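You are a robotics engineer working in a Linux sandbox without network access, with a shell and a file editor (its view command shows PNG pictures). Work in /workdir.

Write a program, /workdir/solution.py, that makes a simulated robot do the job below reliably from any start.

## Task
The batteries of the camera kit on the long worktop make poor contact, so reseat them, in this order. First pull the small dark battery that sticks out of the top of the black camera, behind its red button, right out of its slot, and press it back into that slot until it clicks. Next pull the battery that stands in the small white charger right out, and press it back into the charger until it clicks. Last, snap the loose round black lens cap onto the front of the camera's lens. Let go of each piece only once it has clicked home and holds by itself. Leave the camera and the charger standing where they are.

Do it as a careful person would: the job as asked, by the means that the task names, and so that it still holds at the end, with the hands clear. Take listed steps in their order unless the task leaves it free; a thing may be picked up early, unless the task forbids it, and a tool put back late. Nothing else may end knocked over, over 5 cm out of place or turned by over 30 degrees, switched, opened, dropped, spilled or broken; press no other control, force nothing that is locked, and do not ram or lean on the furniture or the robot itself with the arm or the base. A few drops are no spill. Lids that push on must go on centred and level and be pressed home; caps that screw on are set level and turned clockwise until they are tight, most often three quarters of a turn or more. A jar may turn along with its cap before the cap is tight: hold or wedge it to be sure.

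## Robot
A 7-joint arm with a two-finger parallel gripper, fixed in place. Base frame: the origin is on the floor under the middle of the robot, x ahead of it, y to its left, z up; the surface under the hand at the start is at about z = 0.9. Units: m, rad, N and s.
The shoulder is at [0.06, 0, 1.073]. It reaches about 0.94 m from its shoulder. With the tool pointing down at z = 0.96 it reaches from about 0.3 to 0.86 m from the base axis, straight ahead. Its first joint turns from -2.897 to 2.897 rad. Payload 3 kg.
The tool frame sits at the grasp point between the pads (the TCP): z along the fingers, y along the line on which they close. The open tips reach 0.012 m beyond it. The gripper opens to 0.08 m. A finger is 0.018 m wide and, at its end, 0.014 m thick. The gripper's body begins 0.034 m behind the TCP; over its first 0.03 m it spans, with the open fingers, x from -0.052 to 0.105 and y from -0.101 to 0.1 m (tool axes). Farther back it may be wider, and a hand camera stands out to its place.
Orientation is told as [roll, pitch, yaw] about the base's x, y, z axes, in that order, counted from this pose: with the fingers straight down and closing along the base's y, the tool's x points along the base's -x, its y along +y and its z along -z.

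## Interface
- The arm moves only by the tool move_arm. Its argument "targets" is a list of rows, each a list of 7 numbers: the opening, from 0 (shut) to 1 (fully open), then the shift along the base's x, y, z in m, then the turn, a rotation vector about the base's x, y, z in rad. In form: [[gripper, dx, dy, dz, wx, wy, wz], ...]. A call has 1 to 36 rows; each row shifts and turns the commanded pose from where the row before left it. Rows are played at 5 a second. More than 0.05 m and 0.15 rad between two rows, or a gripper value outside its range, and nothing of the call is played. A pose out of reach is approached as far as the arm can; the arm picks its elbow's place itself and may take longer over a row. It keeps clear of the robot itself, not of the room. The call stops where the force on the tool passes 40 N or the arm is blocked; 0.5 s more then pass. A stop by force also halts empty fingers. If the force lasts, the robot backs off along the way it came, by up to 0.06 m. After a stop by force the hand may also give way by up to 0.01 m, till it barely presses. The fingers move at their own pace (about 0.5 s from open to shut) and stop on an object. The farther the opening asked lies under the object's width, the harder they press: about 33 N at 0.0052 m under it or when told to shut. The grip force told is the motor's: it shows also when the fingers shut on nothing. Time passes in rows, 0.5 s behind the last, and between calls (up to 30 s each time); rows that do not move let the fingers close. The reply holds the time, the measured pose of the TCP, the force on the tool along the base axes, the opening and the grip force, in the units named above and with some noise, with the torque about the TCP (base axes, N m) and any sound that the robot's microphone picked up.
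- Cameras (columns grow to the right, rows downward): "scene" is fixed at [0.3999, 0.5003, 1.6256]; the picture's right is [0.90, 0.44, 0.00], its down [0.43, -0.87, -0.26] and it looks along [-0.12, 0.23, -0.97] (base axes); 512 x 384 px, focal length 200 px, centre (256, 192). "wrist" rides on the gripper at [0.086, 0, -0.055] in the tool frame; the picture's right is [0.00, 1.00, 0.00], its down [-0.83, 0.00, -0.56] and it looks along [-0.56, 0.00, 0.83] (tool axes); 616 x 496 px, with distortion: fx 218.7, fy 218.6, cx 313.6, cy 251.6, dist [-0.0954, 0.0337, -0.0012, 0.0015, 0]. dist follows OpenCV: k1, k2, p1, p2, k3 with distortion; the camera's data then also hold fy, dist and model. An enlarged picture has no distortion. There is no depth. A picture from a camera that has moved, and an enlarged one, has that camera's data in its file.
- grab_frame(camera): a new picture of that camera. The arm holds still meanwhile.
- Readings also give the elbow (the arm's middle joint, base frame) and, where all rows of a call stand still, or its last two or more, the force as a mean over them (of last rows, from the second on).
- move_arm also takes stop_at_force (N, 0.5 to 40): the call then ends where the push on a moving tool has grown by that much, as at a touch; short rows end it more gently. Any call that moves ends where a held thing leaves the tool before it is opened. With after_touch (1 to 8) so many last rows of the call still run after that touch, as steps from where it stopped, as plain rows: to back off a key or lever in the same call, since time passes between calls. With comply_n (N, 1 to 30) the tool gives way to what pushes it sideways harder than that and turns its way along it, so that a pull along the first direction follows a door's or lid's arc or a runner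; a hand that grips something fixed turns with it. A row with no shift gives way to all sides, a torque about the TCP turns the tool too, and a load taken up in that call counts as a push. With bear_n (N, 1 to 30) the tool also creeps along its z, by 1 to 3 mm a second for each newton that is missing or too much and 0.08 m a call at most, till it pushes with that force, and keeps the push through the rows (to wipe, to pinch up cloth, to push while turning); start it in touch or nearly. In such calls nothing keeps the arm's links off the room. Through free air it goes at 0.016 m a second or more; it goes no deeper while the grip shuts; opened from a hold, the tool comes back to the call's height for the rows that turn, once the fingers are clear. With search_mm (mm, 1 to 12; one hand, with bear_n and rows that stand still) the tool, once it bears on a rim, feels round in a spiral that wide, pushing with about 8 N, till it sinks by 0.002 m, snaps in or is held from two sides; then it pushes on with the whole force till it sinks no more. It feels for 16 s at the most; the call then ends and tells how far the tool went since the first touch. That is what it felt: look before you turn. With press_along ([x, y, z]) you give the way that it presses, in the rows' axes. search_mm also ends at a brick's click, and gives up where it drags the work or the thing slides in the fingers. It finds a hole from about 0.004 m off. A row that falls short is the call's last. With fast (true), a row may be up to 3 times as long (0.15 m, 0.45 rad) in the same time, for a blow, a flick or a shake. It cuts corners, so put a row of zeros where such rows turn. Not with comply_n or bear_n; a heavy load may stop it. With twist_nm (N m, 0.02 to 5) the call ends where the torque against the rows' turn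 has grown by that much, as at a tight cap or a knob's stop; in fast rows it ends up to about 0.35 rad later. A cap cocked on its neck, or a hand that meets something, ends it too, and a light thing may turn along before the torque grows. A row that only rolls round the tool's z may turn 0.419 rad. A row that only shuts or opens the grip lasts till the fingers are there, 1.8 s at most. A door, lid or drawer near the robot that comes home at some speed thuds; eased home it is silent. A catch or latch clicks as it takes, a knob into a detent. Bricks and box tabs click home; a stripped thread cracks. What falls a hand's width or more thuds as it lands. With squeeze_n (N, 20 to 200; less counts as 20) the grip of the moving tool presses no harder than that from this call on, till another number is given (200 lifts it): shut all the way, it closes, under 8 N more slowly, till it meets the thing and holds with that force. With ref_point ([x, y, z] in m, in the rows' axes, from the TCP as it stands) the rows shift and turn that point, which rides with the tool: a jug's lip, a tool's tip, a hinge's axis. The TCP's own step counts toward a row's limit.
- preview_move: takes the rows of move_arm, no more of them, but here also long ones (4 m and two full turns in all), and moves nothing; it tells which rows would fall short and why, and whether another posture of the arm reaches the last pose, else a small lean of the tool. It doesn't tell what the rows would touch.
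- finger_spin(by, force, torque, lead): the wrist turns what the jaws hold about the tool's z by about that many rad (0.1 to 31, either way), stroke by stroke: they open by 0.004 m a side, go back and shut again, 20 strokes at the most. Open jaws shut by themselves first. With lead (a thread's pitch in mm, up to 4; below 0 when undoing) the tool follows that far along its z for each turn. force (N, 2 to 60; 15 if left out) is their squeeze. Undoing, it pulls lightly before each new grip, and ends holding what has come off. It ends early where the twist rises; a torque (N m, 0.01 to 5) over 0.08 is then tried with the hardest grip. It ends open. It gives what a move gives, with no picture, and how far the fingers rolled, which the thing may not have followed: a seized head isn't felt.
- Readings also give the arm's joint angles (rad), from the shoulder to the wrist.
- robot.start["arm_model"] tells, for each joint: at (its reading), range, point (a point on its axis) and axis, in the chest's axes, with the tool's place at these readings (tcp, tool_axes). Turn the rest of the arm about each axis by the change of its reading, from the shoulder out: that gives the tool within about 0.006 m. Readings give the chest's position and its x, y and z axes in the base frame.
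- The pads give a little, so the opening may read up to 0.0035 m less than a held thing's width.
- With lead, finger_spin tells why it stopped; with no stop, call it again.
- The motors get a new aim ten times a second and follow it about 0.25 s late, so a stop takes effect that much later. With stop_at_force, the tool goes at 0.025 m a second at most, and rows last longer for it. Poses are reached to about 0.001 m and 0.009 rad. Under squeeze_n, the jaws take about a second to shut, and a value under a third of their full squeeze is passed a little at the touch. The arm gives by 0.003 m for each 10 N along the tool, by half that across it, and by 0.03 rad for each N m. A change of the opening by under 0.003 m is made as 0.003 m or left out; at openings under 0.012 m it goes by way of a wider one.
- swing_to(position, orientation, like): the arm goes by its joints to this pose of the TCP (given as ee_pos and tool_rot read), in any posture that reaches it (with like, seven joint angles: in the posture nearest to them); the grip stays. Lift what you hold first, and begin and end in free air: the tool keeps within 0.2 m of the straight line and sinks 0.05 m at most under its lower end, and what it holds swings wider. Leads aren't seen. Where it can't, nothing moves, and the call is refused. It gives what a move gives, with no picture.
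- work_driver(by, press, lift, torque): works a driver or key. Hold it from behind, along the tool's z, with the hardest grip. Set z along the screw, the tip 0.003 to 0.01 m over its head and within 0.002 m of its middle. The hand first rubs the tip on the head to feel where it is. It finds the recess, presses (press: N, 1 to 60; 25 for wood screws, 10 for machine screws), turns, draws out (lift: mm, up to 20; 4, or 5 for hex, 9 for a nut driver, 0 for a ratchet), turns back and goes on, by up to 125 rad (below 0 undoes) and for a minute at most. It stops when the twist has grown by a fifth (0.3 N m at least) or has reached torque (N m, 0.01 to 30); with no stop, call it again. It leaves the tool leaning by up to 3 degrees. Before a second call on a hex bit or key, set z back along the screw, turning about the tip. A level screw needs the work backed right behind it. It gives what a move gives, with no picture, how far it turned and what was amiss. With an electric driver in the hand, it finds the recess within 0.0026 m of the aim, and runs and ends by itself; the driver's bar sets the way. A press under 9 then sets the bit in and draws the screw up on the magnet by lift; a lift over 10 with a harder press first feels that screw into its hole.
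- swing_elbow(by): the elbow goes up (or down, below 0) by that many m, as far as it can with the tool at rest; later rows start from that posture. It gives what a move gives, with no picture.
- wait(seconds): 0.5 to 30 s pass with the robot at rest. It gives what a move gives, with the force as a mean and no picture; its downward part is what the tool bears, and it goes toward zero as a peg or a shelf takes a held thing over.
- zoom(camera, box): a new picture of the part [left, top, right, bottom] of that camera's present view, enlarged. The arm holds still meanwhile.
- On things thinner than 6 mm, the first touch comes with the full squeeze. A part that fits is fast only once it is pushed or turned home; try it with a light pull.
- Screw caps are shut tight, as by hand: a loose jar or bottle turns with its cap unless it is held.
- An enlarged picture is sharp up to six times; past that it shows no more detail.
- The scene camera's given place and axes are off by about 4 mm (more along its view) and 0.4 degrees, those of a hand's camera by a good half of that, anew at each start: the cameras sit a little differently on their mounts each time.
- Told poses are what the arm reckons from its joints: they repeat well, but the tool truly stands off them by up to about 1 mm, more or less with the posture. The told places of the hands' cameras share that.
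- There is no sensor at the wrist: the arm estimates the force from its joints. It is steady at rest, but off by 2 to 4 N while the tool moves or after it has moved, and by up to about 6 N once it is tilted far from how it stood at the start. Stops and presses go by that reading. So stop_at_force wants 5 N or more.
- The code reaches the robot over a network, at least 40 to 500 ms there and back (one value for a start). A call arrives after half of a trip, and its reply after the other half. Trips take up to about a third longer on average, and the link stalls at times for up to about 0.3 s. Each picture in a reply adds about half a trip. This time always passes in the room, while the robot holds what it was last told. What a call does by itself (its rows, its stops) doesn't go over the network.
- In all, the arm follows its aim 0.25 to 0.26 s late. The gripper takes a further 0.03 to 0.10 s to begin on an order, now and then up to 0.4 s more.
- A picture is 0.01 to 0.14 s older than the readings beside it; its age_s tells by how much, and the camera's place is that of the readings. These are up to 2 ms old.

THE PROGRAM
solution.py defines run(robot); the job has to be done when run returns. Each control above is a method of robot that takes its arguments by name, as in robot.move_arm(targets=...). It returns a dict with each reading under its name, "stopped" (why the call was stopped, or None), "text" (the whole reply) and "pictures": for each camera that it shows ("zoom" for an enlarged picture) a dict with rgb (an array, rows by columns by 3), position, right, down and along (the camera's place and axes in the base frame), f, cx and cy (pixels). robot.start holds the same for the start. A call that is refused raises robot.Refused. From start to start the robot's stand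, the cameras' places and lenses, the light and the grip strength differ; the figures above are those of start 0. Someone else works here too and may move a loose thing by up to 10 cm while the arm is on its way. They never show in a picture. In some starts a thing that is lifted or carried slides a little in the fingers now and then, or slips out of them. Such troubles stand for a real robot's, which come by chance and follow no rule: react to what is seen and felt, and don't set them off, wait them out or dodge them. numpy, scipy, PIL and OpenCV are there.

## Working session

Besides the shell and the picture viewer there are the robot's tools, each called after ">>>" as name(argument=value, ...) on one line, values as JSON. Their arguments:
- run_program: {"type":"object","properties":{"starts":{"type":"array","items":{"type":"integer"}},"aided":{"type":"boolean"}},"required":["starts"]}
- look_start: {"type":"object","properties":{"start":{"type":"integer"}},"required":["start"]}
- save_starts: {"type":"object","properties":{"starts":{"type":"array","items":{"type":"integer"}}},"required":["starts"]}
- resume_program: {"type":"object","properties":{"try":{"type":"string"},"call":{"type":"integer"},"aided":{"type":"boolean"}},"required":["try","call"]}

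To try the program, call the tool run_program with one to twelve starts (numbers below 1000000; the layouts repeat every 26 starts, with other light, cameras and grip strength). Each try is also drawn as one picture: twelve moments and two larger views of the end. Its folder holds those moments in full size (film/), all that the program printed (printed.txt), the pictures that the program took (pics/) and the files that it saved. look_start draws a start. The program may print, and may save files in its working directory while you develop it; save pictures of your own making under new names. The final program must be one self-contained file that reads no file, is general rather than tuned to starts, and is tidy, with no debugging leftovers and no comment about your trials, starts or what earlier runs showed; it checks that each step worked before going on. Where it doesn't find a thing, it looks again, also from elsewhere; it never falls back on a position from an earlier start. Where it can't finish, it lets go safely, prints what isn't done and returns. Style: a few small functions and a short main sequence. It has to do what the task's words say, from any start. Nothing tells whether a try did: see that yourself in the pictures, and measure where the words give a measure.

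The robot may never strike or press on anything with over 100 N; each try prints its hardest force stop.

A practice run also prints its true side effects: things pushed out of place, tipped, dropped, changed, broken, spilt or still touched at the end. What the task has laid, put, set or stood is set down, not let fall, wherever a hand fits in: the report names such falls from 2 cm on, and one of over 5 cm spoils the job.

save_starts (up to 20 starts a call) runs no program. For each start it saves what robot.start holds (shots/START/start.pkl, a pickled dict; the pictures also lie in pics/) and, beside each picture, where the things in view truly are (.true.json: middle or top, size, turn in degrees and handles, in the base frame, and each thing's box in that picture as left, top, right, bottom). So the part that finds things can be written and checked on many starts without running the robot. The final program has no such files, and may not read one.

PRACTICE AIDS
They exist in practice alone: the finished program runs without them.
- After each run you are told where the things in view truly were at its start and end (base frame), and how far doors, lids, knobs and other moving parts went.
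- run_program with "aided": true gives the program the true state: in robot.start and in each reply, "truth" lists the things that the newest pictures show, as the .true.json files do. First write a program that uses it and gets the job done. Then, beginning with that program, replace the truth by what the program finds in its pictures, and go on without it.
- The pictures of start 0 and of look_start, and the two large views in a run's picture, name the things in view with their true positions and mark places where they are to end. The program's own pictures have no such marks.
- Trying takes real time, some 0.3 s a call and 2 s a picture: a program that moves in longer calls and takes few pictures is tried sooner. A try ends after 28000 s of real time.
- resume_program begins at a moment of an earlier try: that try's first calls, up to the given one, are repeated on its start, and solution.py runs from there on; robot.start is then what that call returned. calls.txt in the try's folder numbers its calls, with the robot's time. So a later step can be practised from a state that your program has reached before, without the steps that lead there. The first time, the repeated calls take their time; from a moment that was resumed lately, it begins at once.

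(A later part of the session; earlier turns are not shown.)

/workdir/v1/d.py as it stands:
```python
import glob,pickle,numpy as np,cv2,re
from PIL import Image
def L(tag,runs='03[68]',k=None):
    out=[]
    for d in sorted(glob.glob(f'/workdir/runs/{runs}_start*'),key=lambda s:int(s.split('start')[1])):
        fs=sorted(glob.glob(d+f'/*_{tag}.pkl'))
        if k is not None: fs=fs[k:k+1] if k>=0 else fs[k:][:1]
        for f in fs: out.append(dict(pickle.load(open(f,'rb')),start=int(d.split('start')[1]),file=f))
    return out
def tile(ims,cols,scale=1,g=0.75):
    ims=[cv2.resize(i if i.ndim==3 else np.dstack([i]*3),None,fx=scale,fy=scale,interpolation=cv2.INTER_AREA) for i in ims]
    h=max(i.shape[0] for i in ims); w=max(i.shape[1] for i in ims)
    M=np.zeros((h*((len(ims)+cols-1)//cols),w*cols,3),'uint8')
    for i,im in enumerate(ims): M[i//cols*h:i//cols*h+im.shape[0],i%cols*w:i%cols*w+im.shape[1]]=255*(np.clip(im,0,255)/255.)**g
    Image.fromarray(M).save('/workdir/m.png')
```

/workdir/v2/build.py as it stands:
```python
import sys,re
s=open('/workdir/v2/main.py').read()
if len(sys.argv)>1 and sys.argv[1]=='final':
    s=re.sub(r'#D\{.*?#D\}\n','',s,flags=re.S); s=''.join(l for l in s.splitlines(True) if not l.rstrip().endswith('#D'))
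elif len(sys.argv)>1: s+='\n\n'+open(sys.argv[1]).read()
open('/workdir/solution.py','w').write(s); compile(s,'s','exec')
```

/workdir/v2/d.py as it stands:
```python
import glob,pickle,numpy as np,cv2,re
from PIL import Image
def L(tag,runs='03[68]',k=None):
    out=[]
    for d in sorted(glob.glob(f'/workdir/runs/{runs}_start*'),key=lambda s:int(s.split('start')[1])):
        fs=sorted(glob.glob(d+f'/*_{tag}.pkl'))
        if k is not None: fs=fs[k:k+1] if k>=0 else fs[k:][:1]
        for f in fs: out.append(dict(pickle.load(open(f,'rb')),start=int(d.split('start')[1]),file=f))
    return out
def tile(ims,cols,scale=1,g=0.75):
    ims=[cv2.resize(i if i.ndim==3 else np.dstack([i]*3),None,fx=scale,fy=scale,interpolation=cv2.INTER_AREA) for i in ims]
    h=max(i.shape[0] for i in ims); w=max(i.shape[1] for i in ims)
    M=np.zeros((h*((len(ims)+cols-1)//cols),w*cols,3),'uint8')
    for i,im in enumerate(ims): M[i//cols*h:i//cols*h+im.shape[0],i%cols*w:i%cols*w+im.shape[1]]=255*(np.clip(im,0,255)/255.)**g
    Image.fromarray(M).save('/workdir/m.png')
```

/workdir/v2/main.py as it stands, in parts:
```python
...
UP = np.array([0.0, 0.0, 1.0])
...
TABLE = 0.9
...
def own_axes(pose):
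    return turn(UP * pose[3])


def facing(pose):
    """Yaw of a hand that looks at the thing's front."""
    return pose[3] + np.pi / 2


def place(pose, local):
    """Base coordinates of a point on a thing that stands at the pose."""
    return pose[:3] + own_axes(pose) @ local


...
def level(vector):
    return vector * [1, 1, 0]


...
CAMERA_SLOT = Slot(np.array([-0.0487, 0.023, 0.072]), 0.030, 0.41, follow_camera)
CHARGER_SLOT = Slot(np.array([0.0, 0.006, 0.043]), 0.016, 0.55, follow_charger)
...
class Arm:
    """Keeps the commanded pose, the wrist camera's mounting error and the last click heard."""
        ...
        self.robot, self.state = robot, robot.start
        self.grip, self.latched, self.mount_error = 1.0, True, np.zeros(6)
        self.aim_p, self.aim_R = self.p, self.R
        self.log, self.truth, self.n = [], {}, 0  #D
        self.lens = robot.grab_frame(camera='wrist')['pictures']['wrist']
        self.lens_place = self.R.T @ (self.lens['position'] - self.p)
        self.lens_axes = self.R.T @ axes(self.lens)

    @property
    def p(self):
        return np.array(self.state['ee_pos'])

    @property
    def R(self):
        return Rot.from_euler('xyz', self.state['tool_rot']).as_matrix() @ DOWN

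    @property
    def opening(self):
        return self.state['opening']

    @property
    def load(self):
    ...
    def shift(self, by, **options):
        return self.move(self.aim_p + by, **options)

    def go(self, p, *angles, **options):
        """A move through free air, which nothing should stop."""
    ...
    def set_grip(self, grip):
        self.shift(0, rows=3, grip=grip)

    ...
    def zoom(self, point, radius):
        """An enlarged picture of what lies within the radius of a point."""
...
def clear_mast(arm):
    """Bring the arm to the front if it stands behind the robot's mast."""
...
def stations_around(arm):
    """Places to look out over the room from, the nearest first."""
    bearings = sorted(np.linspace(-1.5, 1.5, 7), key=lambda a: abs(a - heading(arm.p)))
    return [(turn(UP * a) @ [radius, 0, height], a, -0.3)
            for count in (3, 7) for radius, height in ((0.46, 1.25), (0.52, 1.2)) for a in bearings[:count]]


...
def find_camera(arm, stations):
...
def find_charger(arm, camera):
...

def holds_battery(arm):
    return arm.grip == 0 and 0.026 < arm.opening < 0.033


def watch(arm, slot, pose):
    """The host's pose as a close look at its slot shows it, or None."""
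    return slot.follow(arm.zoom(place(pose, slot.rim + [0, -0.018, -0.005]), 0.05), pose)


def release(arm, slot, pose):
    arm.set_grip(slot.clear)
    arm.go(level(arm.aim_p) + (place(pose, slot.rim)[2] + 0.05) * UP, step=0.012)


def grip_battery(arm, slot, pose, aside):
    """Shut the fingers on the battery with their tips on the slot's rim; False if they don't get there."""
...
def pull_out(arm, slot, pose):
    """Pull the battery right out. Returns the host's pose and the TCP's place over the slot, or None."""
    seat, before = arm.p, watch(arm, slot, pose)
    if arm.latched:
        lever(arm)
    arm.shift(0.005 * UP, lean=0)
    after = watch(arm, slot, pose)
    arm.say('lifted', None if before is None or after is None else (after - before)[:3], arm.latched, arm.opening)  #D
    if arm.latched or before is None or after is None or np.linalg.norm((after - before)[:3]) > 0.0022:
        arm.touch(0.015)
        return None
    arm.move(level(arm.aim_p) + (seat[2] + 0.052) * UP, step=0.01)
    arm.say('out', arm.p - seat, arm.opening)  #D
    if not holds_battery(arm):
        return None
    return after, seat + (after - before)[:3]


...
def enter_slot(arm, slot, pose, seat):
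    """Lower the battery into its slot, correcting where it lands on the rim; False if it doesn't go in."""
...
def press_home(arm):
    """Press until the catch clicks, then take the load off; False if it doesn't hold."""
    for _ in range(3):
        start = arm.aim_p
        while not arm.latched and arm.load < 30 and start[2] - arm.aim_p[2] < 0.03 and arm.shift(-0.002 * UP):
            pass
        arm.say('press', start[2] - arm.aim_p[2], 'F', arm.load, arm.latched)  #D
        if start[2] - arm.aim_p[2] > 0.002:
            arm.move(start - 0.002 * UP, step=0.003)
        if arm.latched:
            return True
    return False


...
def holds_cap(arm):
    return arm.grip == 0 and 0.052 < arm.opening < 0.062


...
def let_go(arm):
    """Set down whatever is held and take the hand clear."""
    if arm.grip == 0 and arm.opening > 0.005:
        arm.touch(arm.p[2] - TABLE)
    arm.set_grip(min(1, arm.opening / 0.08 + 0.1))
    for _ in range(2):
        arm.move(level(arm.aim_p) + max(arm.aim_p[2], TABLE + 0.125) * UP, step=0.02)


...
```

```bash
cd /workdir/v2; python - <<'E'
s=open('main.py').read()
s=s.replace('''def holds_battery(arm):
    return arm.grip == 0 and 0.026 < arm.opening < 0.033
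''','''def holds_battery(arm):
    return arm.squeezes and 0.026 < arm.opening < 0.033
''')
s=s.replace('''    return arm.grip == 0 and 0.052 < arm.opening < 0.062''','''    return arm.squeezes and 0.052 < arm.opening < 0.062''')
s=s.replace('''    @property
    def load(self):''','''    @property
    def squeezes(self):
        return self.state['grasp_force'] > 6 and self.opening > 0.005

    @property
    def load(self):''')
s=s.replace('''    arm.shift(0.005 * UP, lean=0)
    after = watch''','''    arm.shift(0.005 * UP, lean=0, grip=(arm.opening - 0.002) / 0.08)
    after = watch''')
s=s.replace('''    """Press until the catch clicks, then take the load off; False if it doesn't hold."""
    for _ in range(3):''','''    """Press until the catch clicks, then take the load off; False if it doesn't hold."""
    arm.set_grip(0)
    for _ in range(3):''')
s=s.replace('''    if arm.grip == 0 and arm.opening > 0.005:''','''    if arm.squeezes:''')
open('main.py','w').write(s)
E
python build.py; cat ../runs/084_start*/slips.txt; cd ..; python - <<'E'
import sys; sys.path.insert(0,'v2')
from d import *
ims=[]
for st in (72,73,78):
    fs=sorted(glob.glob(f'/workdir/runs/083_start{st}/*.pkl'))
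    print([f.split('/')[-1] for f in fs][-12:])
    ims+= [pickle.load(open(f,'rb'))['rgb'] for f in (fs[-7],fs[-6],fs[-1])]
tile(ims,3,0.8)
E
```

```text
c 0 held ((0.0292, 22.2), 0.0292, 21.3) [1.0, 1.0, -9.0] (0, 0) 66.0
s 1 held ((0.0296, 22.1), 0.0296, 22.1) [0.0, 0.0, 5.0] (0, 0) 110.1
lifts 23
c 0 held ((0.0294, 22.2), 0.0294, 23.1) [3.0, 1.0, -9.0] (0, 1) 56.2
s 1 held ((0.0297, 22.7), 0.0297, 22.3) [2.0, 1.0, 5.0] (0, 0) 94.9
c 10 LOST ((0.0294, 22.7), 0.0266, 0.1) [1.0, 1.0, -9.0] (0, 0) 434.2
s 11 LOST ((0.0297, 23.2), 0.0266, 0.1) [2.0, 0.0, 5.0] (0, -1) 456.1
c 0 held ((0.0294, 17.0), 0.0294, 16.8) [1.0, 1.0, -9.0] (0, 1) 57.3
s 1 held ((0.0298, 16.5), 0.0298, 16.6) [-0.0, 1.0, 5.0] (0, 0) 96.4
s 3 LOST ((0.0298, 16.1), 0.0269, 0.0) [0.0, 0.0, 5.0] (0, -2) 161.1
c 14 LOST ((0.0294, 16.2), 0.0272, 0.0) [0.0, 1.0, -9.0] (0, 0) 564.5
lifts 23
c 0 held ((0.0293, 22.8), 0.0293, 23.2) [1.0, 1.0, -9.0] (0, 0) 61.8
s 1 held ((0.0295, 22.6), 0.0295, 23.0) [-2.0, -0.0, 5.0] (0, 0) 96.6
lifts 24
c 0 held ((0.0295, 18.6), 0.0295, 18.7) [1.0, 4.0, -9.0] (0, 1) 65.6
s 1 LOST ((0.0297, 18.4), 0.027, 0.1) [-1.0, 2.0, 5.0] (0, 1) 92.7
lifts 23
['004_survey_camera.pkl', '005_survey_camera.pkl', '006_survey_camera.pkl', '007_watch.pkl', '008_watch.pkl', '009_watch.pkl', '010_watch.pkl', '011_watch.pkl', '012_watch.pkl', '013_watch.pkl', '014_watch.pkl', '015_watch.pkl']
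['003_survey_camera.pkl', '004_survey_camera.pkl', '005_survey_camera.pkl', '006_watch.pkl', '007_watch.pkl', '008_watch.pkl', '009_watch.pkl', '010_watch.pkl', '011_watch.pkl', '012_watch.pkl', '013_watch.pkl', '014_watch.pkl']
['008_watch.pkl', '009_look_for.pkl', '010_examine.pkl', '011_watch.pkl', '012_watch.pkl', '013_watch.pkl', '014_watch.pkl', '015_watch.pkl', '016_watch.pkl', '017_watch.pkl', '018_watch.pkl', '019_watch.pkl']
```

View /workdir/m.png

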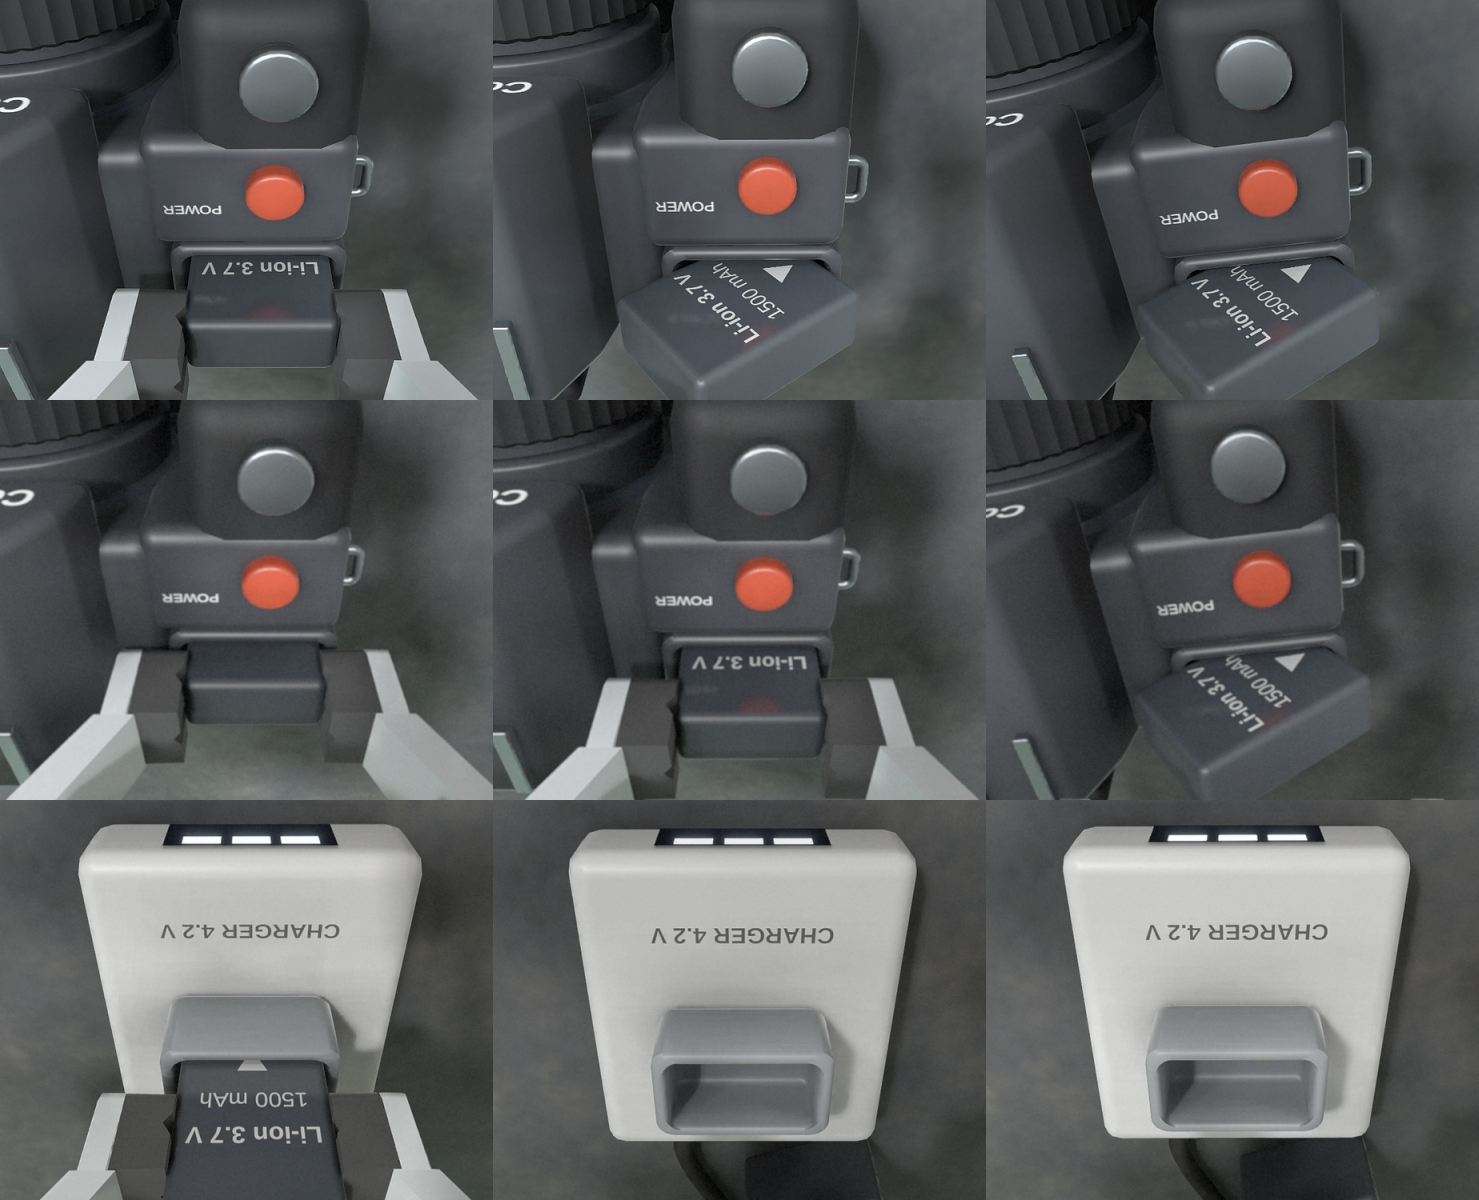

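```bash
cd /workdir/runs; grep -l "left the tool" */log.txt | tr '\n' ' '; echo; grep -h "left the tool" */log.txt | cut -c1-110 | head -40; cd ../v2; cat > t12.py <<'E'
def run(robot):
    arm=Arm(robot); arm.keep=lambda p:None; clear_mast(arm)
    camera=find_camera(arm, stations_around(arm)); charger=find_charger(arm,camera)
    hosts=[[CAMERA_SLOT,camera,'camera battery',True],[CHARGER_SLOT,charger,'spare battery',True]]
    lifts=0
    for k in range(N):
      with suppress(OutOfReach):
        if not hosts: break
        h=hosts[k%len(hosts)]; slot,pose,name,arm.latched=h
        arm.go(level(arm.aim_p)+(TABLE+0.135)*UP)
        arm.go(place(pose, slot.rim + 0.065 * UP), facing(pose), 0, grip=slot.clear)
        arm.go(place(pose, slot.rim + 0.05 * UP))
        seen=watch(arm,slot,pose); pose=h[1]=pose if seen is None else seen
        out = grip_battery(arm, slot, pose, -0.0003) and pull_out(arm, slot, pose)
        lifted=arm.p[2]-place(pose,slot.rim)[2]>0.035 and arm.opening<0.031
        ok = out and enter_slot(arm, slot, *out)
        lifts+=lifted
        lost=lifted and not holds_battery(arm)
        if ok: press_home(arm)
        release(arm,slot,pose); h[3]=arm.latched
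        if lost:
            arm.truth.pop(name,None); arm.zoom(place(pose,slot.rim),0.2); t=arm.truth.get(name)
            rel=None if t is None else np.round(1000*(own_axes(pose).T@(t['centre']-pose[:3])-slot.rim)).tolist()
            print(name[0],k,'LOST',bool(out),rel,t and (t['tilt'],round(t['yaw']-np.degrees(pose[3]))),arm.state['clock'],file=open('slips.txt','a'))
            if t is None or t['tilt']>8 or abs(rel[0])+abs(rel[1])>8: hosts.remove(h)
    print('lifts',lifts,file=open('slips.txt','a'))
N=30
E
python build.py t12.py
```

```text
038_start5/log.txt 041_start0/log.txt 052_start19/log.txt 052_start35/log.txt 063_start47/log.txt 064_start52/log.txt 064_start53/log.txt 064_start54/log.txt 067_start49/log.txt 067_start52/log.txt 067_start53/log.txt 068_start0/log.txt 068_start1/log.txt 069_start1/log.txt 069_start2/log.txt 069_start8/log.txt 070_start0/log.txt 070_start1/log.txt 070_start6/log.txt 072_start68/log.txt 072_start69/log.txt 074_start0/log.txt 074_start6/log.txt 074_start68/log.txt 074_start69/log.txt 083_start72/log.txt 083_start73/log.txt 083_start78/log.txt 084_start69/log.txt 084_start72/log.txt 084_start78/log.txt 
out [ 0.699  -0.3106  1.0234] 0.0 camera [0.676, -0.36, 0.948] y-90.0 t0 | camera b [0.699, -0.311, 0.963] y-9
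z0.2 push4 c0.3 F6.1 t0.08/3 Fs28.3/2.8 LOOSE :stopped in row 1: the held thing left the tool; the commanded p
35s #9 [pull_out:stopped in row 5: the held thing left the tool; the commanded pose is ] out [-0.3, -0.3, 51.2
128s #18 [tap_on:stopped in row 3: the held thing left the tool; the commanded pose is ] lens 3 -0.1 
61s #13 [pull_out:stopped in row 5: the held thing left the tool; the commanded pose is ] out [-0.9, 0.0, 48.8
130s #39 [run:stopped in row 2: the held thing left the tool; the commanded pose is ] lens 3 -0.2 err[-0.5 -0.
148s #57 [raised:stopped in row 4: the held thing left the tool; the commanded pose is ] inhand None
83s #27 [run:stopped in row 3: the held thing left the tool; the commanded pose is ] lens 3 0.5 err[ 0.2 -0. ]
196s #32 [run2:snap] [run2:pop] [aim_at_lens:stopped in row 4: the held thing left the tool; the commanded pos
42s #9 [aim_at_lens:stopped in row 7: the held thing left the tool; the commanded pose is ] lens 3 -0.3 err[-0
59s #14 [run2:stopped in row 6: the held thing left the tool; the commanded pose is ] inhand None
49s #8 [come_down:stopped in row 7: the held thing left the tool; the commanded pose is ] regrip 0.0
135s #15 [tap_on:stopped in row 7: the held thing left the tool; the commanded pose is ] lens 3 -0.5 
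272s #28 [tap_on:stopped in row 1: the held thing left the tool; the commanded pose is ] lens 3 -0.3 
59s #12 [run2:stopped in row 2: the held thing left the tool; the commanded pose is ] lens 3 -0.5 err[ 0.1 -1.
66s #13 [run2:snap] [run2:pop] [aim_at_lens:thud] [aim_at_lens:stopped in row 6: the held thing left the tool;
108s #17 [run2:snap] [run2:pop] [aim_at_lens:stopped in row 5: the held thing left the tool; the commanded pos
89s #17 [run2:stopped in row 6: the held thing left the tool; the commanded pose is ] noface
252s #41 [run2:snap] [run2:pop] [aim_at_lens:stopped in row 6: the held thing left the tool; the commanded pos
40s #9 [rise:stopped in row 6: the held thing left the tool; the commanded pose is ] lens 3 -0.5 err[ 0.4 -1.5
91s #16 [run2:snap] [run2:pop] [aim_at_lens:thud] [aim_at_lens:stopped in row 6: the held thing left the tool;
226s #34 [rise:stopped in row 3: the held thing left the tool; the commanded pose is ] lens 3 -0.4 err[-0. -1.
247s #37 [aim_at_lens:stopped in row 7: the held thing left the tool; the commanded pose is ] lens 3 -0.5 err[
152s #25 [run2:snap] [run2:pop] [aim_at_lens:stopped in row 6: the held thing left the tool; the commanded pos
77s #13 [pull_out:stopped in row 5: the held thing left the tool; the commanded pose is ] out [-0.2, 0.5, 52.6
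69s #13 [pull_out:stopped in row 5: the held thing left the tool; the commanded pose is ] out [0.1, 0.2, 46.1]
159s #23 [slide_home:stopped in row 4: the held thing left the tool; the commanded pose is ] lens 3 1.4 
110s #15 [slide_home:stopped in row 8: the held thing left the tool; the commanded pose is ] lens 3 -0.2 err[ 
252s #25 [slide_home:stopped in row 8: the held thing left the tool; the commanded pose is ] lens 3 0.2 err[-0
536s #46 [slide_home:stopped in row 7: the held thing left the tool; the commanded pose is ] DONE
343s #30 [slide_home:stopped in row 9: the held thing left the tool; the commanded pose is ] lens 3 0.4 err[-0
466s #39 [slide_home:stopped in row 7: the held thing left the tool; the commanded pose is ] lens 3 -0.0 err[-
237s #25 [slide_home:stopped in row 11: the held thing left the tool; the commanded pose is] lens 3 -0.4 err[-
443s #41 [slide_home:stopped in row 7: the held thing left the tool; the commanded pose is ] lens 3 -0.1 err[-
33s #9 [pull_out:stopped in row 5: the held thing left the tool; the commanded pose is ] out [0.1, -0.5, 52.1]
51s #9 [enter_slot:stopped in row 1: the held thing left the tool; the commanded pose is ] enter [-0.2, 0.1, 3
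80s #13 [pull_out:stopped in row 5: the held thing left the tool; the commanded pose is ] out [-0.8, 0.1, 51.9
448s #0 [grip_battery:pop] [pull_out:stopped in row 4: the held thing left the tool; the commanded pose is ] s
467s #0 [grip_battery:pop] [pull_out:stopped in row 5: the held thing left the tool; the commanded pose is ] s
171s #0 [pull_out:stopped in row 5: the held thing left the tool; the commanded pose is ] seat [-1.0, 0.3, 1.0
```

>>> run_program(starts=[5,19,47,68,69,72,73,78], aided=true)

```text
start 5: the program ran to its end; ended at 955 s after 819 calls; force stops 0; side effects: none; picture: runs/085_start5/film.png
truly, at the start (base frame, m): camera middle [0.676, -0.36, 0.948], turned -90.0 degrees; battery charger middle [0.726, -0.15, 0.921], turned -90.0 degrees; lens focus ring middle [0.632, -0.362, 0.937], turned to 0.0 degrees (shut 0.0, open 90.0)
truly, at the end (base frame, m): camera middle [0.686, -0.378, 0.948], turned -90.0 degrees; battery charger middle [0.734, -0.144, 0.921], turned -89.0 degrees; lens focus ring middle [0.642, -0.38, 0.937], turned to 0.0 degrees (shut 0.0, open 90.0); spare battery middle [0.74, -0.144, 0.948], turned -90.0 degrees; battery charger cord middle [0.905, -0.165, 0.934]; camera battery middle [0.709, -0.329, 0.963], turned -89.0 degrees; battery charger plug middle [1.001, -0.18, 1.07], turned -90.0 degrees; mode dial middle [0.697, -0.422, 0.978], turned to 0.0 degrees (shut 0.0, open 200.0); tea towel middle [0.74, 0.152, 0.903], its own corners [[0.573, 0.266, 0.901], [0.575, 0.261, 0.903], [0.582, 0.262, 0.904], [0.586, 0.262, 0.906]], 27% lying open; kitchen roll middle [0.943, 0.098, 1.181], turned -90.0 degrees; jar of corn flakes middle [0.949, -0.152, 1.342], turned -81.0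 degrees; jar of coffee beans middle [0.949, -0.04, 1.342], turned -89.0 degrees; top drawer middle [0.528, -0.418, 0.769], slid to 0.0 (shut 0.0, open 0.475); jar of chickpeas middle [0.949, -0.264, 1.342], turned -73.0 degrees
truly, parts that move: lens focus ring turns from 0 (shut) to 90 (open) degrees: 0 at the start, 0 to 0 on the way, 0 at the end; mode dial turns from 0 (shut) to 200 (open) degrees: 0 at the start, 0 to 0 on the way, 0 at the end; top drawer slides from 0 (shut) to 475 (open) mm: 0 at the start, 0 to 0 on the way, 0 at the end; shutter button slides from 0 (shut) to 2 (open) mm: -0 at the start, -0 to -0 on the way, -0 at the end; camera power button slides from 0 (shut) to 2 (open) mm: -0 at the start, -0 to -0 on the way, -0 at the end; kettle lid turns from 0 (shut) to 82 (open) degrees: -0 at the start, -0 to -0 on the way, -0 at the end; second drawer slides from 0 (shut) to 475 (open) mm: 0 at the start, 0 to 0 on the way, 0 at the end

start 19: the program ran to its end; ended at 983 s after 753 calls; force stops 0; side effects: none; picture: runs/085_start19/film.png
truly, at the start (base frame, m): camera middle [0.31, 0.726, 0.948], turned 0.0 degrees; battery charger middle [0.1, 0.776, 0.921], turned 0.0 degrees; lens focus ring middle [0.312, 0.682, 0.937], turned to 0.0 degrees (shut 0.0, open 90.0)
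truly, at the end (base frame, m): camera middle [0.326, 0.744, 0.948], turned 2.0 degrees; battery charger middle [0.092, 0.791, 0.921], turned 1.0 degrees; lens focus ring middle [0.329, 0.701, 0.937], turned to 0.0 degrees (shut 0.0, open 90.0); spare battery middle [0.092, 0.797, 0.948], turned 0.0 degrees; battery charger cord middle [0.113, 0.959, 0.934]; camera battery middle [0.277, 0.767, 0.963], turned 0.0 degrees; battery charger plug middle [0.13, 1.051, 1.07], turned 0.0 degrees; tea towel middle [-0.202, 0.79, 0.903], its own corners [[-0.316, 0.623, 0.901], [-0.311, 0.625, 0.903], [-0.312, 0.632, 0.904], [-0.312, 0.636, 0.906]], 27% lying open; kitchen roll middle [-0.148, 0.993, 1.181], turned 0.0 degrees; jar of corn flakes middle [0.102, 0.999, 1.342], turned 9.0 degrees; jar of coffee beans middle [-0.01, 0.999, 1.342], turned 1.0 degrees; jar of chickpeas middle [0.214, 0.999, 1.342], turned 17.0 degrees; top drawer middle [0.368, 0.578, 0.769], slid to 0.0 (shut 0.0, open 0.475); jar of kidney beans middle [-0.122, 0.999, 1.342], turned -7.0 degrees
truly, parts that move: lens focus ring turns from 0 (shut) to 90 (open) degrees: 0 at the start, 0 to 0 on the way, 0 at the end; mode dial turns from 0 (shut) to 200 (open) degrees: 0 at the start, 0 to 0 on the way, 0 at the end; top drawer slides from 0 (shut) to 475 (open) mm: 0 at the start, 0 to 0 on the way, 0 at the end; shutter button slides from 0 (shut) to 2 (open) mm: -0 at the start, -0 to -0 on the way, -0 at the end; camera power button slides from 0 (shut) to 2 (open) mm: -0 at the start, -0 to -0 on the way, -0 at the end; kettle lid turns from 0 (shut) to 82 (open) degrees: -0 at the start, -0 to -0 on the way, -0 at the end; second drawer slides from 0 (shut) to 475 (open) mm: 0 at the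 start, 0 to 0 on the way, 0 at the end

start 47: the program ran to its end; ended at 922 s after 793 calls; force stops 0; side effects: none; picture: runs/085_start47/film.png
truly, at the start (base frame, m): camera middle [0.31, 0.676, 0.948], turned 0.0 degrees; battery charger middle [0.1, 0.726, 0.921], turned 0.0 degrees; lens focus ring middle [0.312, 0.632, 0.937], turned to 0.0 degrees (shut 0.0, open 90.0); shutter button middle [0.258, 0.649, 0.973], slid to -0.0 (shut 0.0, open 0.002); camera power button middle [0.258, 0.672, 0.973], slid to -0.0 (shut 0.0, open 0.002); camera battery middle [0.261, 0.699, 0.962], turned 0.0 degrees; mode dial middle [0.354, 0.687, 0.978], turned to 0.0 degrees (shut 0.0, open 200.0); spare battery middle [0.1, 0.732, 0.947], turned 0.0 degrees; lens cap middle [0.5, 0.5, 0.905], turned 0.0 degrees
truly, at the end (base frame, m): camera middle [0.321, 0.693, 0.948], turned 1.0 degrees; battery charger middle [0.089, 0.735, 0.921], turned 1.0 degrees; lens focus ring middle [0.324, 0.65, 0.937], turned to 0.0 degrees (shut 0.0, open 90.0); spare battery middle [0.089, 0.742, 0.948], turned 1.0 degrees; battery charger cord middle [0.112, 0.906, 0.934]; camera battery middle [0.272, 0.716, 0.963], turned 0.0 degrees; tea towel middle [-0.202, 0.74, 0.903], its own corners [[-0.316, 0.573, 0.901], [-0.311, 0.575, 0.903], [-0.312, 0.582, 0.904], [-0.312, 0.586, 0.906]], 27% lying open; kitchen roll middle [-0.148, 0.943, 1.181], turned 0.0 degrees; jar of corn flakes middle [0.102, 0.949, 1.342], turned 9.0 degrees; jar of coffee beans middle [-0.01, 0.949, 1.342], turned 1.0 degrees; jar of chickpeas middle [0.214, 0.949, 1.342], turned 17.0 degrees; top drawer middle [0.368, 0.528, 0.769], slid to 0.0 (shut 0.0, open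 0.475); jar of kidney beans middle [-0.122, 0.949, 1.342], turned -7.0 degrees
truly, parts that move: lens focus ring turns from 0 (shut) to 90 (open) degrees: 0 at the start, 0 to 0 on the way, 0 at the end; shutter button slides from 0 (shut) to 2 (open) mm: -0 at the start, -0 to -0 on the way, -0 at the end; camera power button slides from 0 (shut) to 2 (open) mm: -0 at the start, -0 to -0 on the way, -0 at the end; mode dial turns from 0 (shut) to 200 (open) degrees: 0 at the start, 0 to 0 on the way, 0 at the end; top drawer slides from 0 (shut) to 475 (open) mm: 0 at the start, 0 to 0 on the way, 0 at the end; kettle lid turns from 0 (shut) to 82 (open) degrees: -0 at the start, -0 to -0 on the way, -0 at the end; second drawer slides from 0 (shut) to 475 (open) mm: 0 at the start, 0 to 0 on the way, 0 at the end

start 68: the program ran to its end; ended at 1206 s after 776 calls; force stops 0; side effects: none; picture: runs/085_start68/film.png
truly, at the start (base frame, m): camera middle [0.676, -0.36, 0.948], turned -90.0 degrees; battery charger middle [0.726, -0.15, 0.921], turned -90.0 degrees; lens focus ring middle [0.632, -0.362, 0.937], turned to 0.0 degrees (shut 0.0, open 90.0); shutter button middle [0.649, -0.308, 0.973], slid to -0.0 (shut 0.0, open 0.002); spare battery middle [0.732, -0.15, 0.947], turned -90.0 degrees; camera battery middle [0.699, -0.311, 0.962], turned -90.0 degrees
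truly, at the end (base frame, m): camera middle [0.694, -0.376, 0.948], turned -89.0 degrees; battery charger middle [0.733, -0.145, 0.921], turned -90.0 degrees; lens focus ring middle [0.65, -0.379, 0.937], turned to 0.0 degrees (shut 0.0, open 90.0); spare battery middle [0.739, -0.145, 0.948], turned -90.0 degrees; battery charger cord middle [0.904, -0.166, 0.934]; camera battery middle [0.717, -0.327, 0.963], turned -89.0 degrees; battery charger plug middle [1.001, -0.18, 1.07], turned -90.0 degrees; mode dial middle [0.706, -0.42, 0.978], turned to 0.0 degrees (shut 0.0, open 200.0); tea towel middle [0.74, 0.152, 0.903], its own corners [[0.573, 0.266, 0.901], [0.575, 0.261, 0.903], [0.582, 0.262, 0.904], [0.586, 0.262, 0.906]], 27% lying open; kitchen roll middle [0.943, 0.098, 1.181], turned -90.0 degrees; jar of corn flakes middle [0.949, -0.152, 1.342], turned -81.0 degrees; jar of coffee beans middle [0.949, -0.04, 1.342], turned -89.0 degrees; top drawer middle [0.528, -0.418, 0.769], slid to 0.0 (shut 0.0, open 0.475); jar of chickpeas middle [0.949, -0.264, 1.342], turned -73.0 degrees
truly, parts that move: lens focus ring turns from 0 (shut) to 90 (open) degrees: 0 at the start, 0 to 0 on the way, 0 at the end; shutter button slides from 0 (shut) to 2 (open) mm: -0 at the start, -0 to -0 on the way, -0 at the end; mode dial turns from 0 (shut) to 200 (open) degrees: 0 at the start, 0 to 0 on the way, 0 at the end; top drawer slides from 0 (shut) to 475 (open) mm: 0 at the start, 0 to 0 on the way, 0 at the end; camera power button slides from 0 (shut) to 2 (open) mm: -0 at the start, -0 to -0 on the way, -0 at the end; kettle lid turns from 0 (shut) to 82 (open) degrees: -0 at the start, -0 to -0 on the way, -0 at the end; second drawer slides from 0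 (shut) to 475 (open) mm: 0 at the start, 0 to 0 on the way, 0 at the end

start 69: the program crashed; ended at 817 s after 603 calls; force stops 0; side effects: none; picture: runs/085_start69/film.png
truly, at the start (base frame, m): camera middle [0.31, 0.726, 0.948], turned 0.0 degrees; battery charger middle [0.1, 0.776, 0.921], turned 0.0 degrees; lens focus ring middle [0.312, 0.682, 0.937], turned to 0.0 degrees (shut 0.0, open 90.0); shutter button middle [0.258, 0.699, 0.973], slid to -0.0 (shut 0.0, open 0.002); camera power button middle [0.258, 0.722, 0.973], slid to -0.0 (shut 0.0, open 0.002); camera battery middle [0.261, 0.749, 0.962], turned 0.0 degrees; mode dial middle [0.354, 0.737, 0.978], turned to 0.0 degrees (shut 0.0, open 200.0); spare battery middle [0.1, 0.782, 0.947], turned 0.0 degrees; lens cap middle [0.5, 0.55, 0.905], turned 0.0 degrees
truly, at the end (base frame, m): camera middle [0.33, 0.741, 0.948], turned 1.0 degrees; battery charger middle [0.1, 0.781, 0.921], turned 0.0 degrees; lens focus ring middle [0.333, 0.697, 0.937], turned to 0.0 degrees (shut 0.0, open 90.0); spare battery middle [0.098, 0.787, 0.952], turned -1.0 degrees; battery charger cord middle [0.118, 0.953, 0.934]; camera battery middle [0.28, 0.764, 0.963], turned 2.0 degrees; tea towel middle [-0.202, 0.79, 0.903], its own corners [[-0.316, 0.623, 0.901], [-0.311, 0.625, 0.903], [-0.312, 0.632, 0.904], [-0.312, 0.636, 0.906]], 27% lying open; kitchen roll middle [-0.148, 0.993, 1.181], turned 0.0 degrees; jar of corn flakes middle [0.102, 0.999, 1.342], turned 9.0 degrees; top drawer middle [0.368, 0.578, 0.769], slid to 0.0 (shut 0.0, open 0.475); jar of coffee beans middle [-0.01, 0.999, 1.342], turned 1.0 degrees; jar of chickpeas middle [0.214,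 0.999, 1.342], turned 17.0 degrees
truly, parts that move: lens focus ring turns from 0 (shut) to 90 (open) degrees: 0 at the start, 0 to 0 on the way, 0 at the end; shutter button slides from 0 (shut) to 2 (open) mm: -0 at the start, -0 to -0 on the way, -0 at the end; camera power button slides from 0 (shut) to 2 (open) mm: -0 at the start, -0 to -0 on the way, -0 at the end; mode dial turns from 0 (shut) to 200 (open) degrees: 0 at the start, 0 to 0 on the way, 0 at the end; top drawer slides from 0 (shut) to 475 (open) mm: 0 at the start, 0 to 0 on the way, 0 at the end; kettle lid turns from 0 (shut) to 82 (open) degrees: -0 at the start, -0 to -0 on the way, -0 at the end; second drawer slides from 0 (shut) to 475 (open) mm: 0 at the start, 0 to 0 on the way, 0 at the end
Traceback (most recent call last):
  File "solution.py", line 844, in run
    if t is None or t['tilt']>8 or abs(rel[0])+abs(rel[1])>8: hosts.remove(h)
                                                              ~~~~~~~~~~~~^^^
ValueError: The truth value of an array with more than one element is ambiguous. Use a.any() or a.all()

start 72: the program ran to its end; ended at 1071 s after 827 calls; force stops 0; side effects: none; picture: runs/085_start72/film.png
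truly, at the start (base frame, m): camera middle [0.31, 0.676, 0.948], turned 0.0 degrees; battery charger middle [0.1, 0.726, 0.921], turned 0.0 degrees; lens focus ring middle [0.312, 0.632, 0.937], turned to 0.0 degrees (shut 0.0, open 90.0); lens cap middle [0.5, 0.5, 0.905], turned 0.0 degrees; shutter button middle [0.258, 0.649, 0.973], slid to -0.0 (shut 0.0, open 0.002); mode dial middle [0.354, 0.687, 0.978], turned to 0.0 degrees (shut 0.0, open 200.0); camera power button middle [0.258, 0.672, 0.973], slid to -0.0 (shut 0.0, open 0.002)
truly, at the end (base frame, m): camera middle [0.328, 0.693, 0.948], turned 1.0 degrees; battery charger middle [0.094, 0.733, 0.921], turned 0.0 degrees; lens focus ring middle [0.33, 0.649, 0.937], turned to 0.0 degrees (shut 0.0, open 90.0); spare battery middle [0.094, 0.74, 0.948], turned 0.0 degrees; battery charger cord middle [0.115, 0.904, 0.934]; camera battery middle [0.278, 0.716, 0.963], turned 0.0 degrees; tea towel middle [-0.202, 0.74, 0.903], its own corners [[-0.316, 0.573, 0.901], [-0.311, 0.575, 0.903], [-0.312, 0.582, 0.904], [-0.312, 0.586, 0.906]], 27% lying open; kitchen roll middle [-0.148, 0.943, 1.181], turned 0.0 degrees; jar of corn flakes middle [0.102, 0.949, 1.342], turned 9.0 degrees; jar of coffee beans middle [-0.01, 0.949, 1.342], turned 1.0 degrees; top drawer middle [0.368, 0.528, 0.769], slid to 0.0 (shut 0.0, open 0.475); jar of chickpeas middle [0.214, 0.949, 1.342], turned 17.0 degrees
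truly, parts that move: lens focus ring turns from 0 (shut) to 90 (open) degrees: 0 at the start, 0 to 0 on the way, 0 at the end; shutter button slides from 0 (shut) to 2 (open) mm: -0 at the start, -0 to -0 on the way, -0 at the end; mode dial turns from 0 (shut) to 200 (open) degrees: 0 at the start, 0 to 0 on the way, 0 at the end; camera power button slides from 0 (shut) to 2 (open) mm: -0 at the start, -0 to -0 on the way, -0 at the end; top drawer slides from 0 (shut) to 475 (open) mm: 0 at the start, 0 to 0 on the way, 0 at the end; kettle lid turns from 0 (shut) to 82 (open) degrees: -0 at the start, -0 to -0 on the way, -0 at the end; second drawer slides from 0 (shut) to 475 (open) mm: 0 at the start, 0 to 0 on the way, 0 at the end

start 73: the program ran to its end; ended at 1095 s after 907 calls; force stops 0; side effects: none; picture: runs/085_start73/film.png
truly, at the start (base frame, m): camera middle [0.31, 0.676, 0.948], turned 0.0 degrees; battery charger middle [0.1, 0.726, 0.921], turned 0.0 degrees; lens focus ring middle [0.312, 0.632, 0.937], turned to 0.0 degrees (shut 0.0, open 90.0)
truly, at the end (base frame, m): camera middle [0.324, 0.691, 0.948], turned 1.0 degrees; battery charger middle [0.088, 0.735, 0.921], turned 1.0 degrees; lens focus ring middle [0.326, 0.647, 0.937], turned to 0.0 degrees (shut 0.0, open 90.0); spare battery middle [0.087, 0.742, 0.948], turned 1.0 degrees; battery charger cord middle [0.112, 0.906, 0.934]; camera battery middle [0.274, 0.714, 0.963], turned 1.0 degrees; battery charger plug middle [0.13, 1.001, 1.07], turned 0.0 degrees; mode dial middle [0.367, 0.703, 0.978], turned to 0.0 degrees (shut 0.0, open 200.0); tea towel middle [-0.202, 0.74, 0.903], its own corners [[-0.316, 0.573, 0.901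], [-0.311, 0.575, 0.903], [-0.312, 0.582, 0.904], [-0.312, 0.586, 0.906]], 27% lying open; kitchen roll middle [-0.148, 0.943, 1.181], turned 0.0 degrees
truly, parts that move: lens focus ring turns from 0 (shut) to 90 (open) degrees: 0 at the start, 0 to 0 on the way, 0 at the end; shutter button slides from 0 (shut) to 2 (open) mm: -0 at the start, -0 to -0 on the way, -0 at the end; camera power button slides from 0 (shut) to 2 (open) mm: -0 at the start, -0 to -0 on the way, -0 at the end; mode dial turns from 0 (shut) to 200 (open) degrees: 0 at the start, 0 to 0 on the way, 0 at the end; top drawer slides from 0 (shut) to 475 (open) mm: 0 at the start, 0 to 0 on the way, 0 at the end; kettle lid turns from 0 (shut) to 82 (open) degrees: -0 at the start, -0 to -0 on the way, -0 at the end

start 78: the program ran to its end; ended at 1498 s after 939 calls; force stops 0; side effects: none; picture: runs/085_start78/film.png
truly, at the start (base frame, m): camera middle [0.36, 0.626, 0.948], turned 0.0 degrees; battery charger middle [0.15, 0.676, 0.921], turned 0.0 degrees; lens focus ring middle [0.362, 0.582, 0.937], turned to 0.0 degrees (shut 0.0, open 90.0); lens cap middle [0.55, 0.45, 0.905], turned 0.0 degrees
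truly, at the end (base frame, m): camera middle [0.384, 0.644, 0.948], turned 3.0 degrees; battery charger middle [0.138, 0.682, 0.921], turned 3.0 degrees; lens focus ring middle [0.388, 0.6, 0.937], turned to 0.0 degrees (shut 0.0, open 90.0); spare battery middle [0.138, 0.689, 0.948], turned 3.0 degrees; battery charger cord middle [0.16, 0.854, 0.934]; tea towel middle [-0.152, 0.69, 0.903], its own corners [[-0.266, 0.523, 0.901], [-0.261, 0.525, 0.903], [-0.262, 0.532, 0.904], [-0.262, 0.536, 0.906]], 27% lying open; kitchen roll middle [-0.098, 0.893, 1.181], turned 0.0 degrees; jar of corn flakes middle [0.152, 0.899, 1.342], turned 9.0 degrees; jar of coffee beans middle [0.04, 0.899, 1.342], turned 1.0 degrees; top drawer middle [0.418, 0.478, 0.769], slid to 0.0 (shut 0.0, open 0.475); jar of chickpeas middle [0.264, 0.899, 1.342], turned 17.0 degrees; jar of kidney beans middle [-0.072, 0.899, 1.342], turned -7.0 degrees
truly, parts that move: lens focus ring turns from 0 (shut) to 90 (open) degrees: 0 at the start, 0 to 0 on the way, 0 at the end; shutter button slides from 0 (shut) to 2 (open) mm: -0 at the start, -0 to -0 on the way, -0 at the end; camera power button slides from 0 (shut) to 2 (open) mm: -0 at the start, -0 to -0 on the way, -0 at the end; mode dial turns from 0 (shut) to 200 (open) degrees: 0 at the start, 0 to 0 on the way, 0 at the end; top drawer slides from 0 (shut) to 475 (open) mm: 0 at the start, 0 to 0 on the way, 0 at the end; kettle lid turns from 0 (shut) to 82 (open) degrees: -0 at the start, -0 to -0 on the way, -0 at the end; second drawer slides from 0 (shut) to 475 (open) mm: 0 at the start, 0 to 0 on the way, 0 at the end
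```

```bash
cd /workdir/runs; for d in 085_*; do echo $d; cat $d/slips.txt; done; tail -8 085_start69/log.txt; grep -c "left the tool" 085_*/log.txt; grep -h "enter \|search \|arrow " 085_*/log.txt | grep -v "enter \[[-0-9., ]*, -\?[0-2]\.[0-9]\]" | head -40
```

```text
085_start19
c 2 LOST False [-0.0, 2.0, -9.0] (0, 2) 113.4
c 8 LOST False [-0.0, 3.0, -9.0] (0, 1) 313.0
lifts 25
085_start47
lifts 26
085_start5
c 12 LOST False [-1.0, -0.0, -9.0] (0, 0) 433.4
c 22 LOST False [1.0, 1.0, -9.0] (0, 1) 727.1
lifts 27
085_start68
c 6 LOST False [-0.0, 1.0, -9.0] (0, 0) 306.2
c 8 LOST False [1.0, 0.0, -9.0] (0, 0) 368.9
s 13 LOST False [1.0, 1.0, 5.0] (0, 0) 567.4
c 26 LOST False [-1.0, 1.0, -9.0] (0, 2) 1081.1
lifts 28
085_start69
s 1 LOST False [1.0, 0.0, 5.0] (0, 1) 84.5
s 25 LOST False [1.0, 0.0, 5.0] (0, 0) 789.3
s 27 LOST False [-1.0, 0.0, 9.0] (55, -2) 816.6
085_start72
c 0 LOST False [-1.0, 1.0, -9.0] (0, -1) 42.4
c 20 LOST False [0.0, 2.0, -9.0] (0, 0) 769.2
lifts 29
085_start73
c 2 LOST False [-1.0, 2.0, -9.0] (0, 1) 114.1
lifts 30
085_start78
s 17 LOST False [1.0, 2.0, 5.0] (0, 0) 872.8
lifts 28
752s #0 enter [0.1, -0.1, 0.4] 0.0297
759s #0 [press_home:snap] press 12.0 F 15.2 True
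782s #0 [run:out of reach, approached as far as the arm can: ro] [run:out of reach, approached as far as the arm can: ro] [run:out of reach, approached as far as the arm can: ro] seat [-0.0, -0.3, -0.1] F 0.6
785s #0 [grip_battery:pop] lifted [0.0, 0.2, 0.0] False 0.0297
787s #0 [pull_out:stopped in row 5: the held thing left the tool; the commanded pose is ] out [0.0, 0.3, 43.5] 0.0269
808s #0 [run:out of reach, approached as far as the arm can: ro] [run:out of reach, approached as far as the arm can: ro] [run:out of reach, approached as far as the arm can: ro] seat [-0.2, 0.1, -0.2] F 1.7
812s #0 lifted [-0.2, 0.2, 0.0] False 0.0297
814s #0 [pull_out:stopped in row 5: the held thing left the tool; the commanded pose is ] out [-0.2, 0.4, 51.6] 0.0274
085_start19/log.txt:2
085_start47/log.txt:0
085_start5/log.txt:2
085_start68/log.txt:4
085_start69/log.txt:3
085_start72/log.txt:2
085_start73/log.txt:1
085_start78/log.txt:1
555s #0 enter [-0.0, 0.8, 15.1] 0.0296
555s #0 arrow [0.1, -1.1, 4.0]
594s #0 enter [0.2, -0.2, 3.1] 0.0293
740s #0 enter [0.5, -2.1, 29.0] 0.0293
740s #0 arrow [-0.1, 1.7, 4.0]
802s #0 [enter_slot:out of reach, approached as far as the arm can: ro] enter [-0.1, -2.2, 29.4] 0.0293
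802s #0 arrow [0.3, 1.3, 4.0]
882s #0 [enter_slot:out of reach, approached as far as the arm can: ro] [enter_slot:out of reach, approached as far as the arm can: ro] enter [-0.5, -3.7, 28.9] 0.0293
882s #0 arrow [1.3, 2.7, 4.0]
888s #0 [enter_slot:out of reach, approached as far as the arm can: ro] enter [0.6, -3.6, 28.9] 0.0293
893s #0 [enter_slot:stopped in row 2: it sank and bears again, or is held from two sides; ] search [0.5, -2.5, 0.5] 0.0293
967s #0 enter [0.5, 0.4, 14.9] 0.0296
967s #0 arrow [-0.7, -0.3, 4.0]
99s #0 enter [0.2, 0.4, 3.9] 0.0293
712s #0 enter [-0.4, -0.2, 14.4] 0.0297
712s #0 arrow [0.9, 0.4, 4.0]
786s #0 enter [-0.1, 0.8, 21.6] 0.0297
786s #0 arrow [-0.2, -2.0, 4.0]
791s #0 enter [0.7, -1.2, 7.0] 0.0297
866s #0 enter [-0.3, 0.1, 35.4] 0.029
866s #0 arrow [1.2, -1.7, 4.0]
870s #0 enter [1.0, -1.7, 35.5] 0.029
876s #0 [enter_slot:stopped in row 2: it sank and bears again, or is held from two sides; ] search [-0.6, 0.2, 6.8] 0.029
907s #0 enter [0.4, 1.1, 15.2] 0.0297
907s #0 arrow [-0.4, -1.4, 4.0]
132s #0 enter [-0.7, -0.5, 15.4] 0.0298
132s #0 arrow [1.2, 0.6, 4.0]
226s #0 enter [0.8, 0.3, 28.4] 0.0293
226s #0 arrow [-0.9, -0.7, 4.0]
496s #0 enter [0.4, -0.7, 14.5] 0.0298
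496s #0 arrow [-0.3, 1.3, 4.0]
813s #0 enter [0.6, 0.1, 14.7] 0.0298
813s #0 arrow [-1.2, 0.2, 4.0]
848s #0 enter [0.7, 0.3, 29.7] 0.0293
848s #0 arrow [-0.0, -0.6, 4.0]
853s #0 enter [0.9, -0.4, 29.4] 0.0293
859s #0 [enter_slot:stopped in row 2: it sank and bears again, or is held from two sides; ] search [0.4, 1.2, 0.8] 0.0293
139s #0 enter [0.1, 0.1, 28.6] 0.0292
139s #0 arrow [-0.3, 0.1, 4.0]
598s #0 enter [0.0, 0.1, 28.3] 0.0292
```

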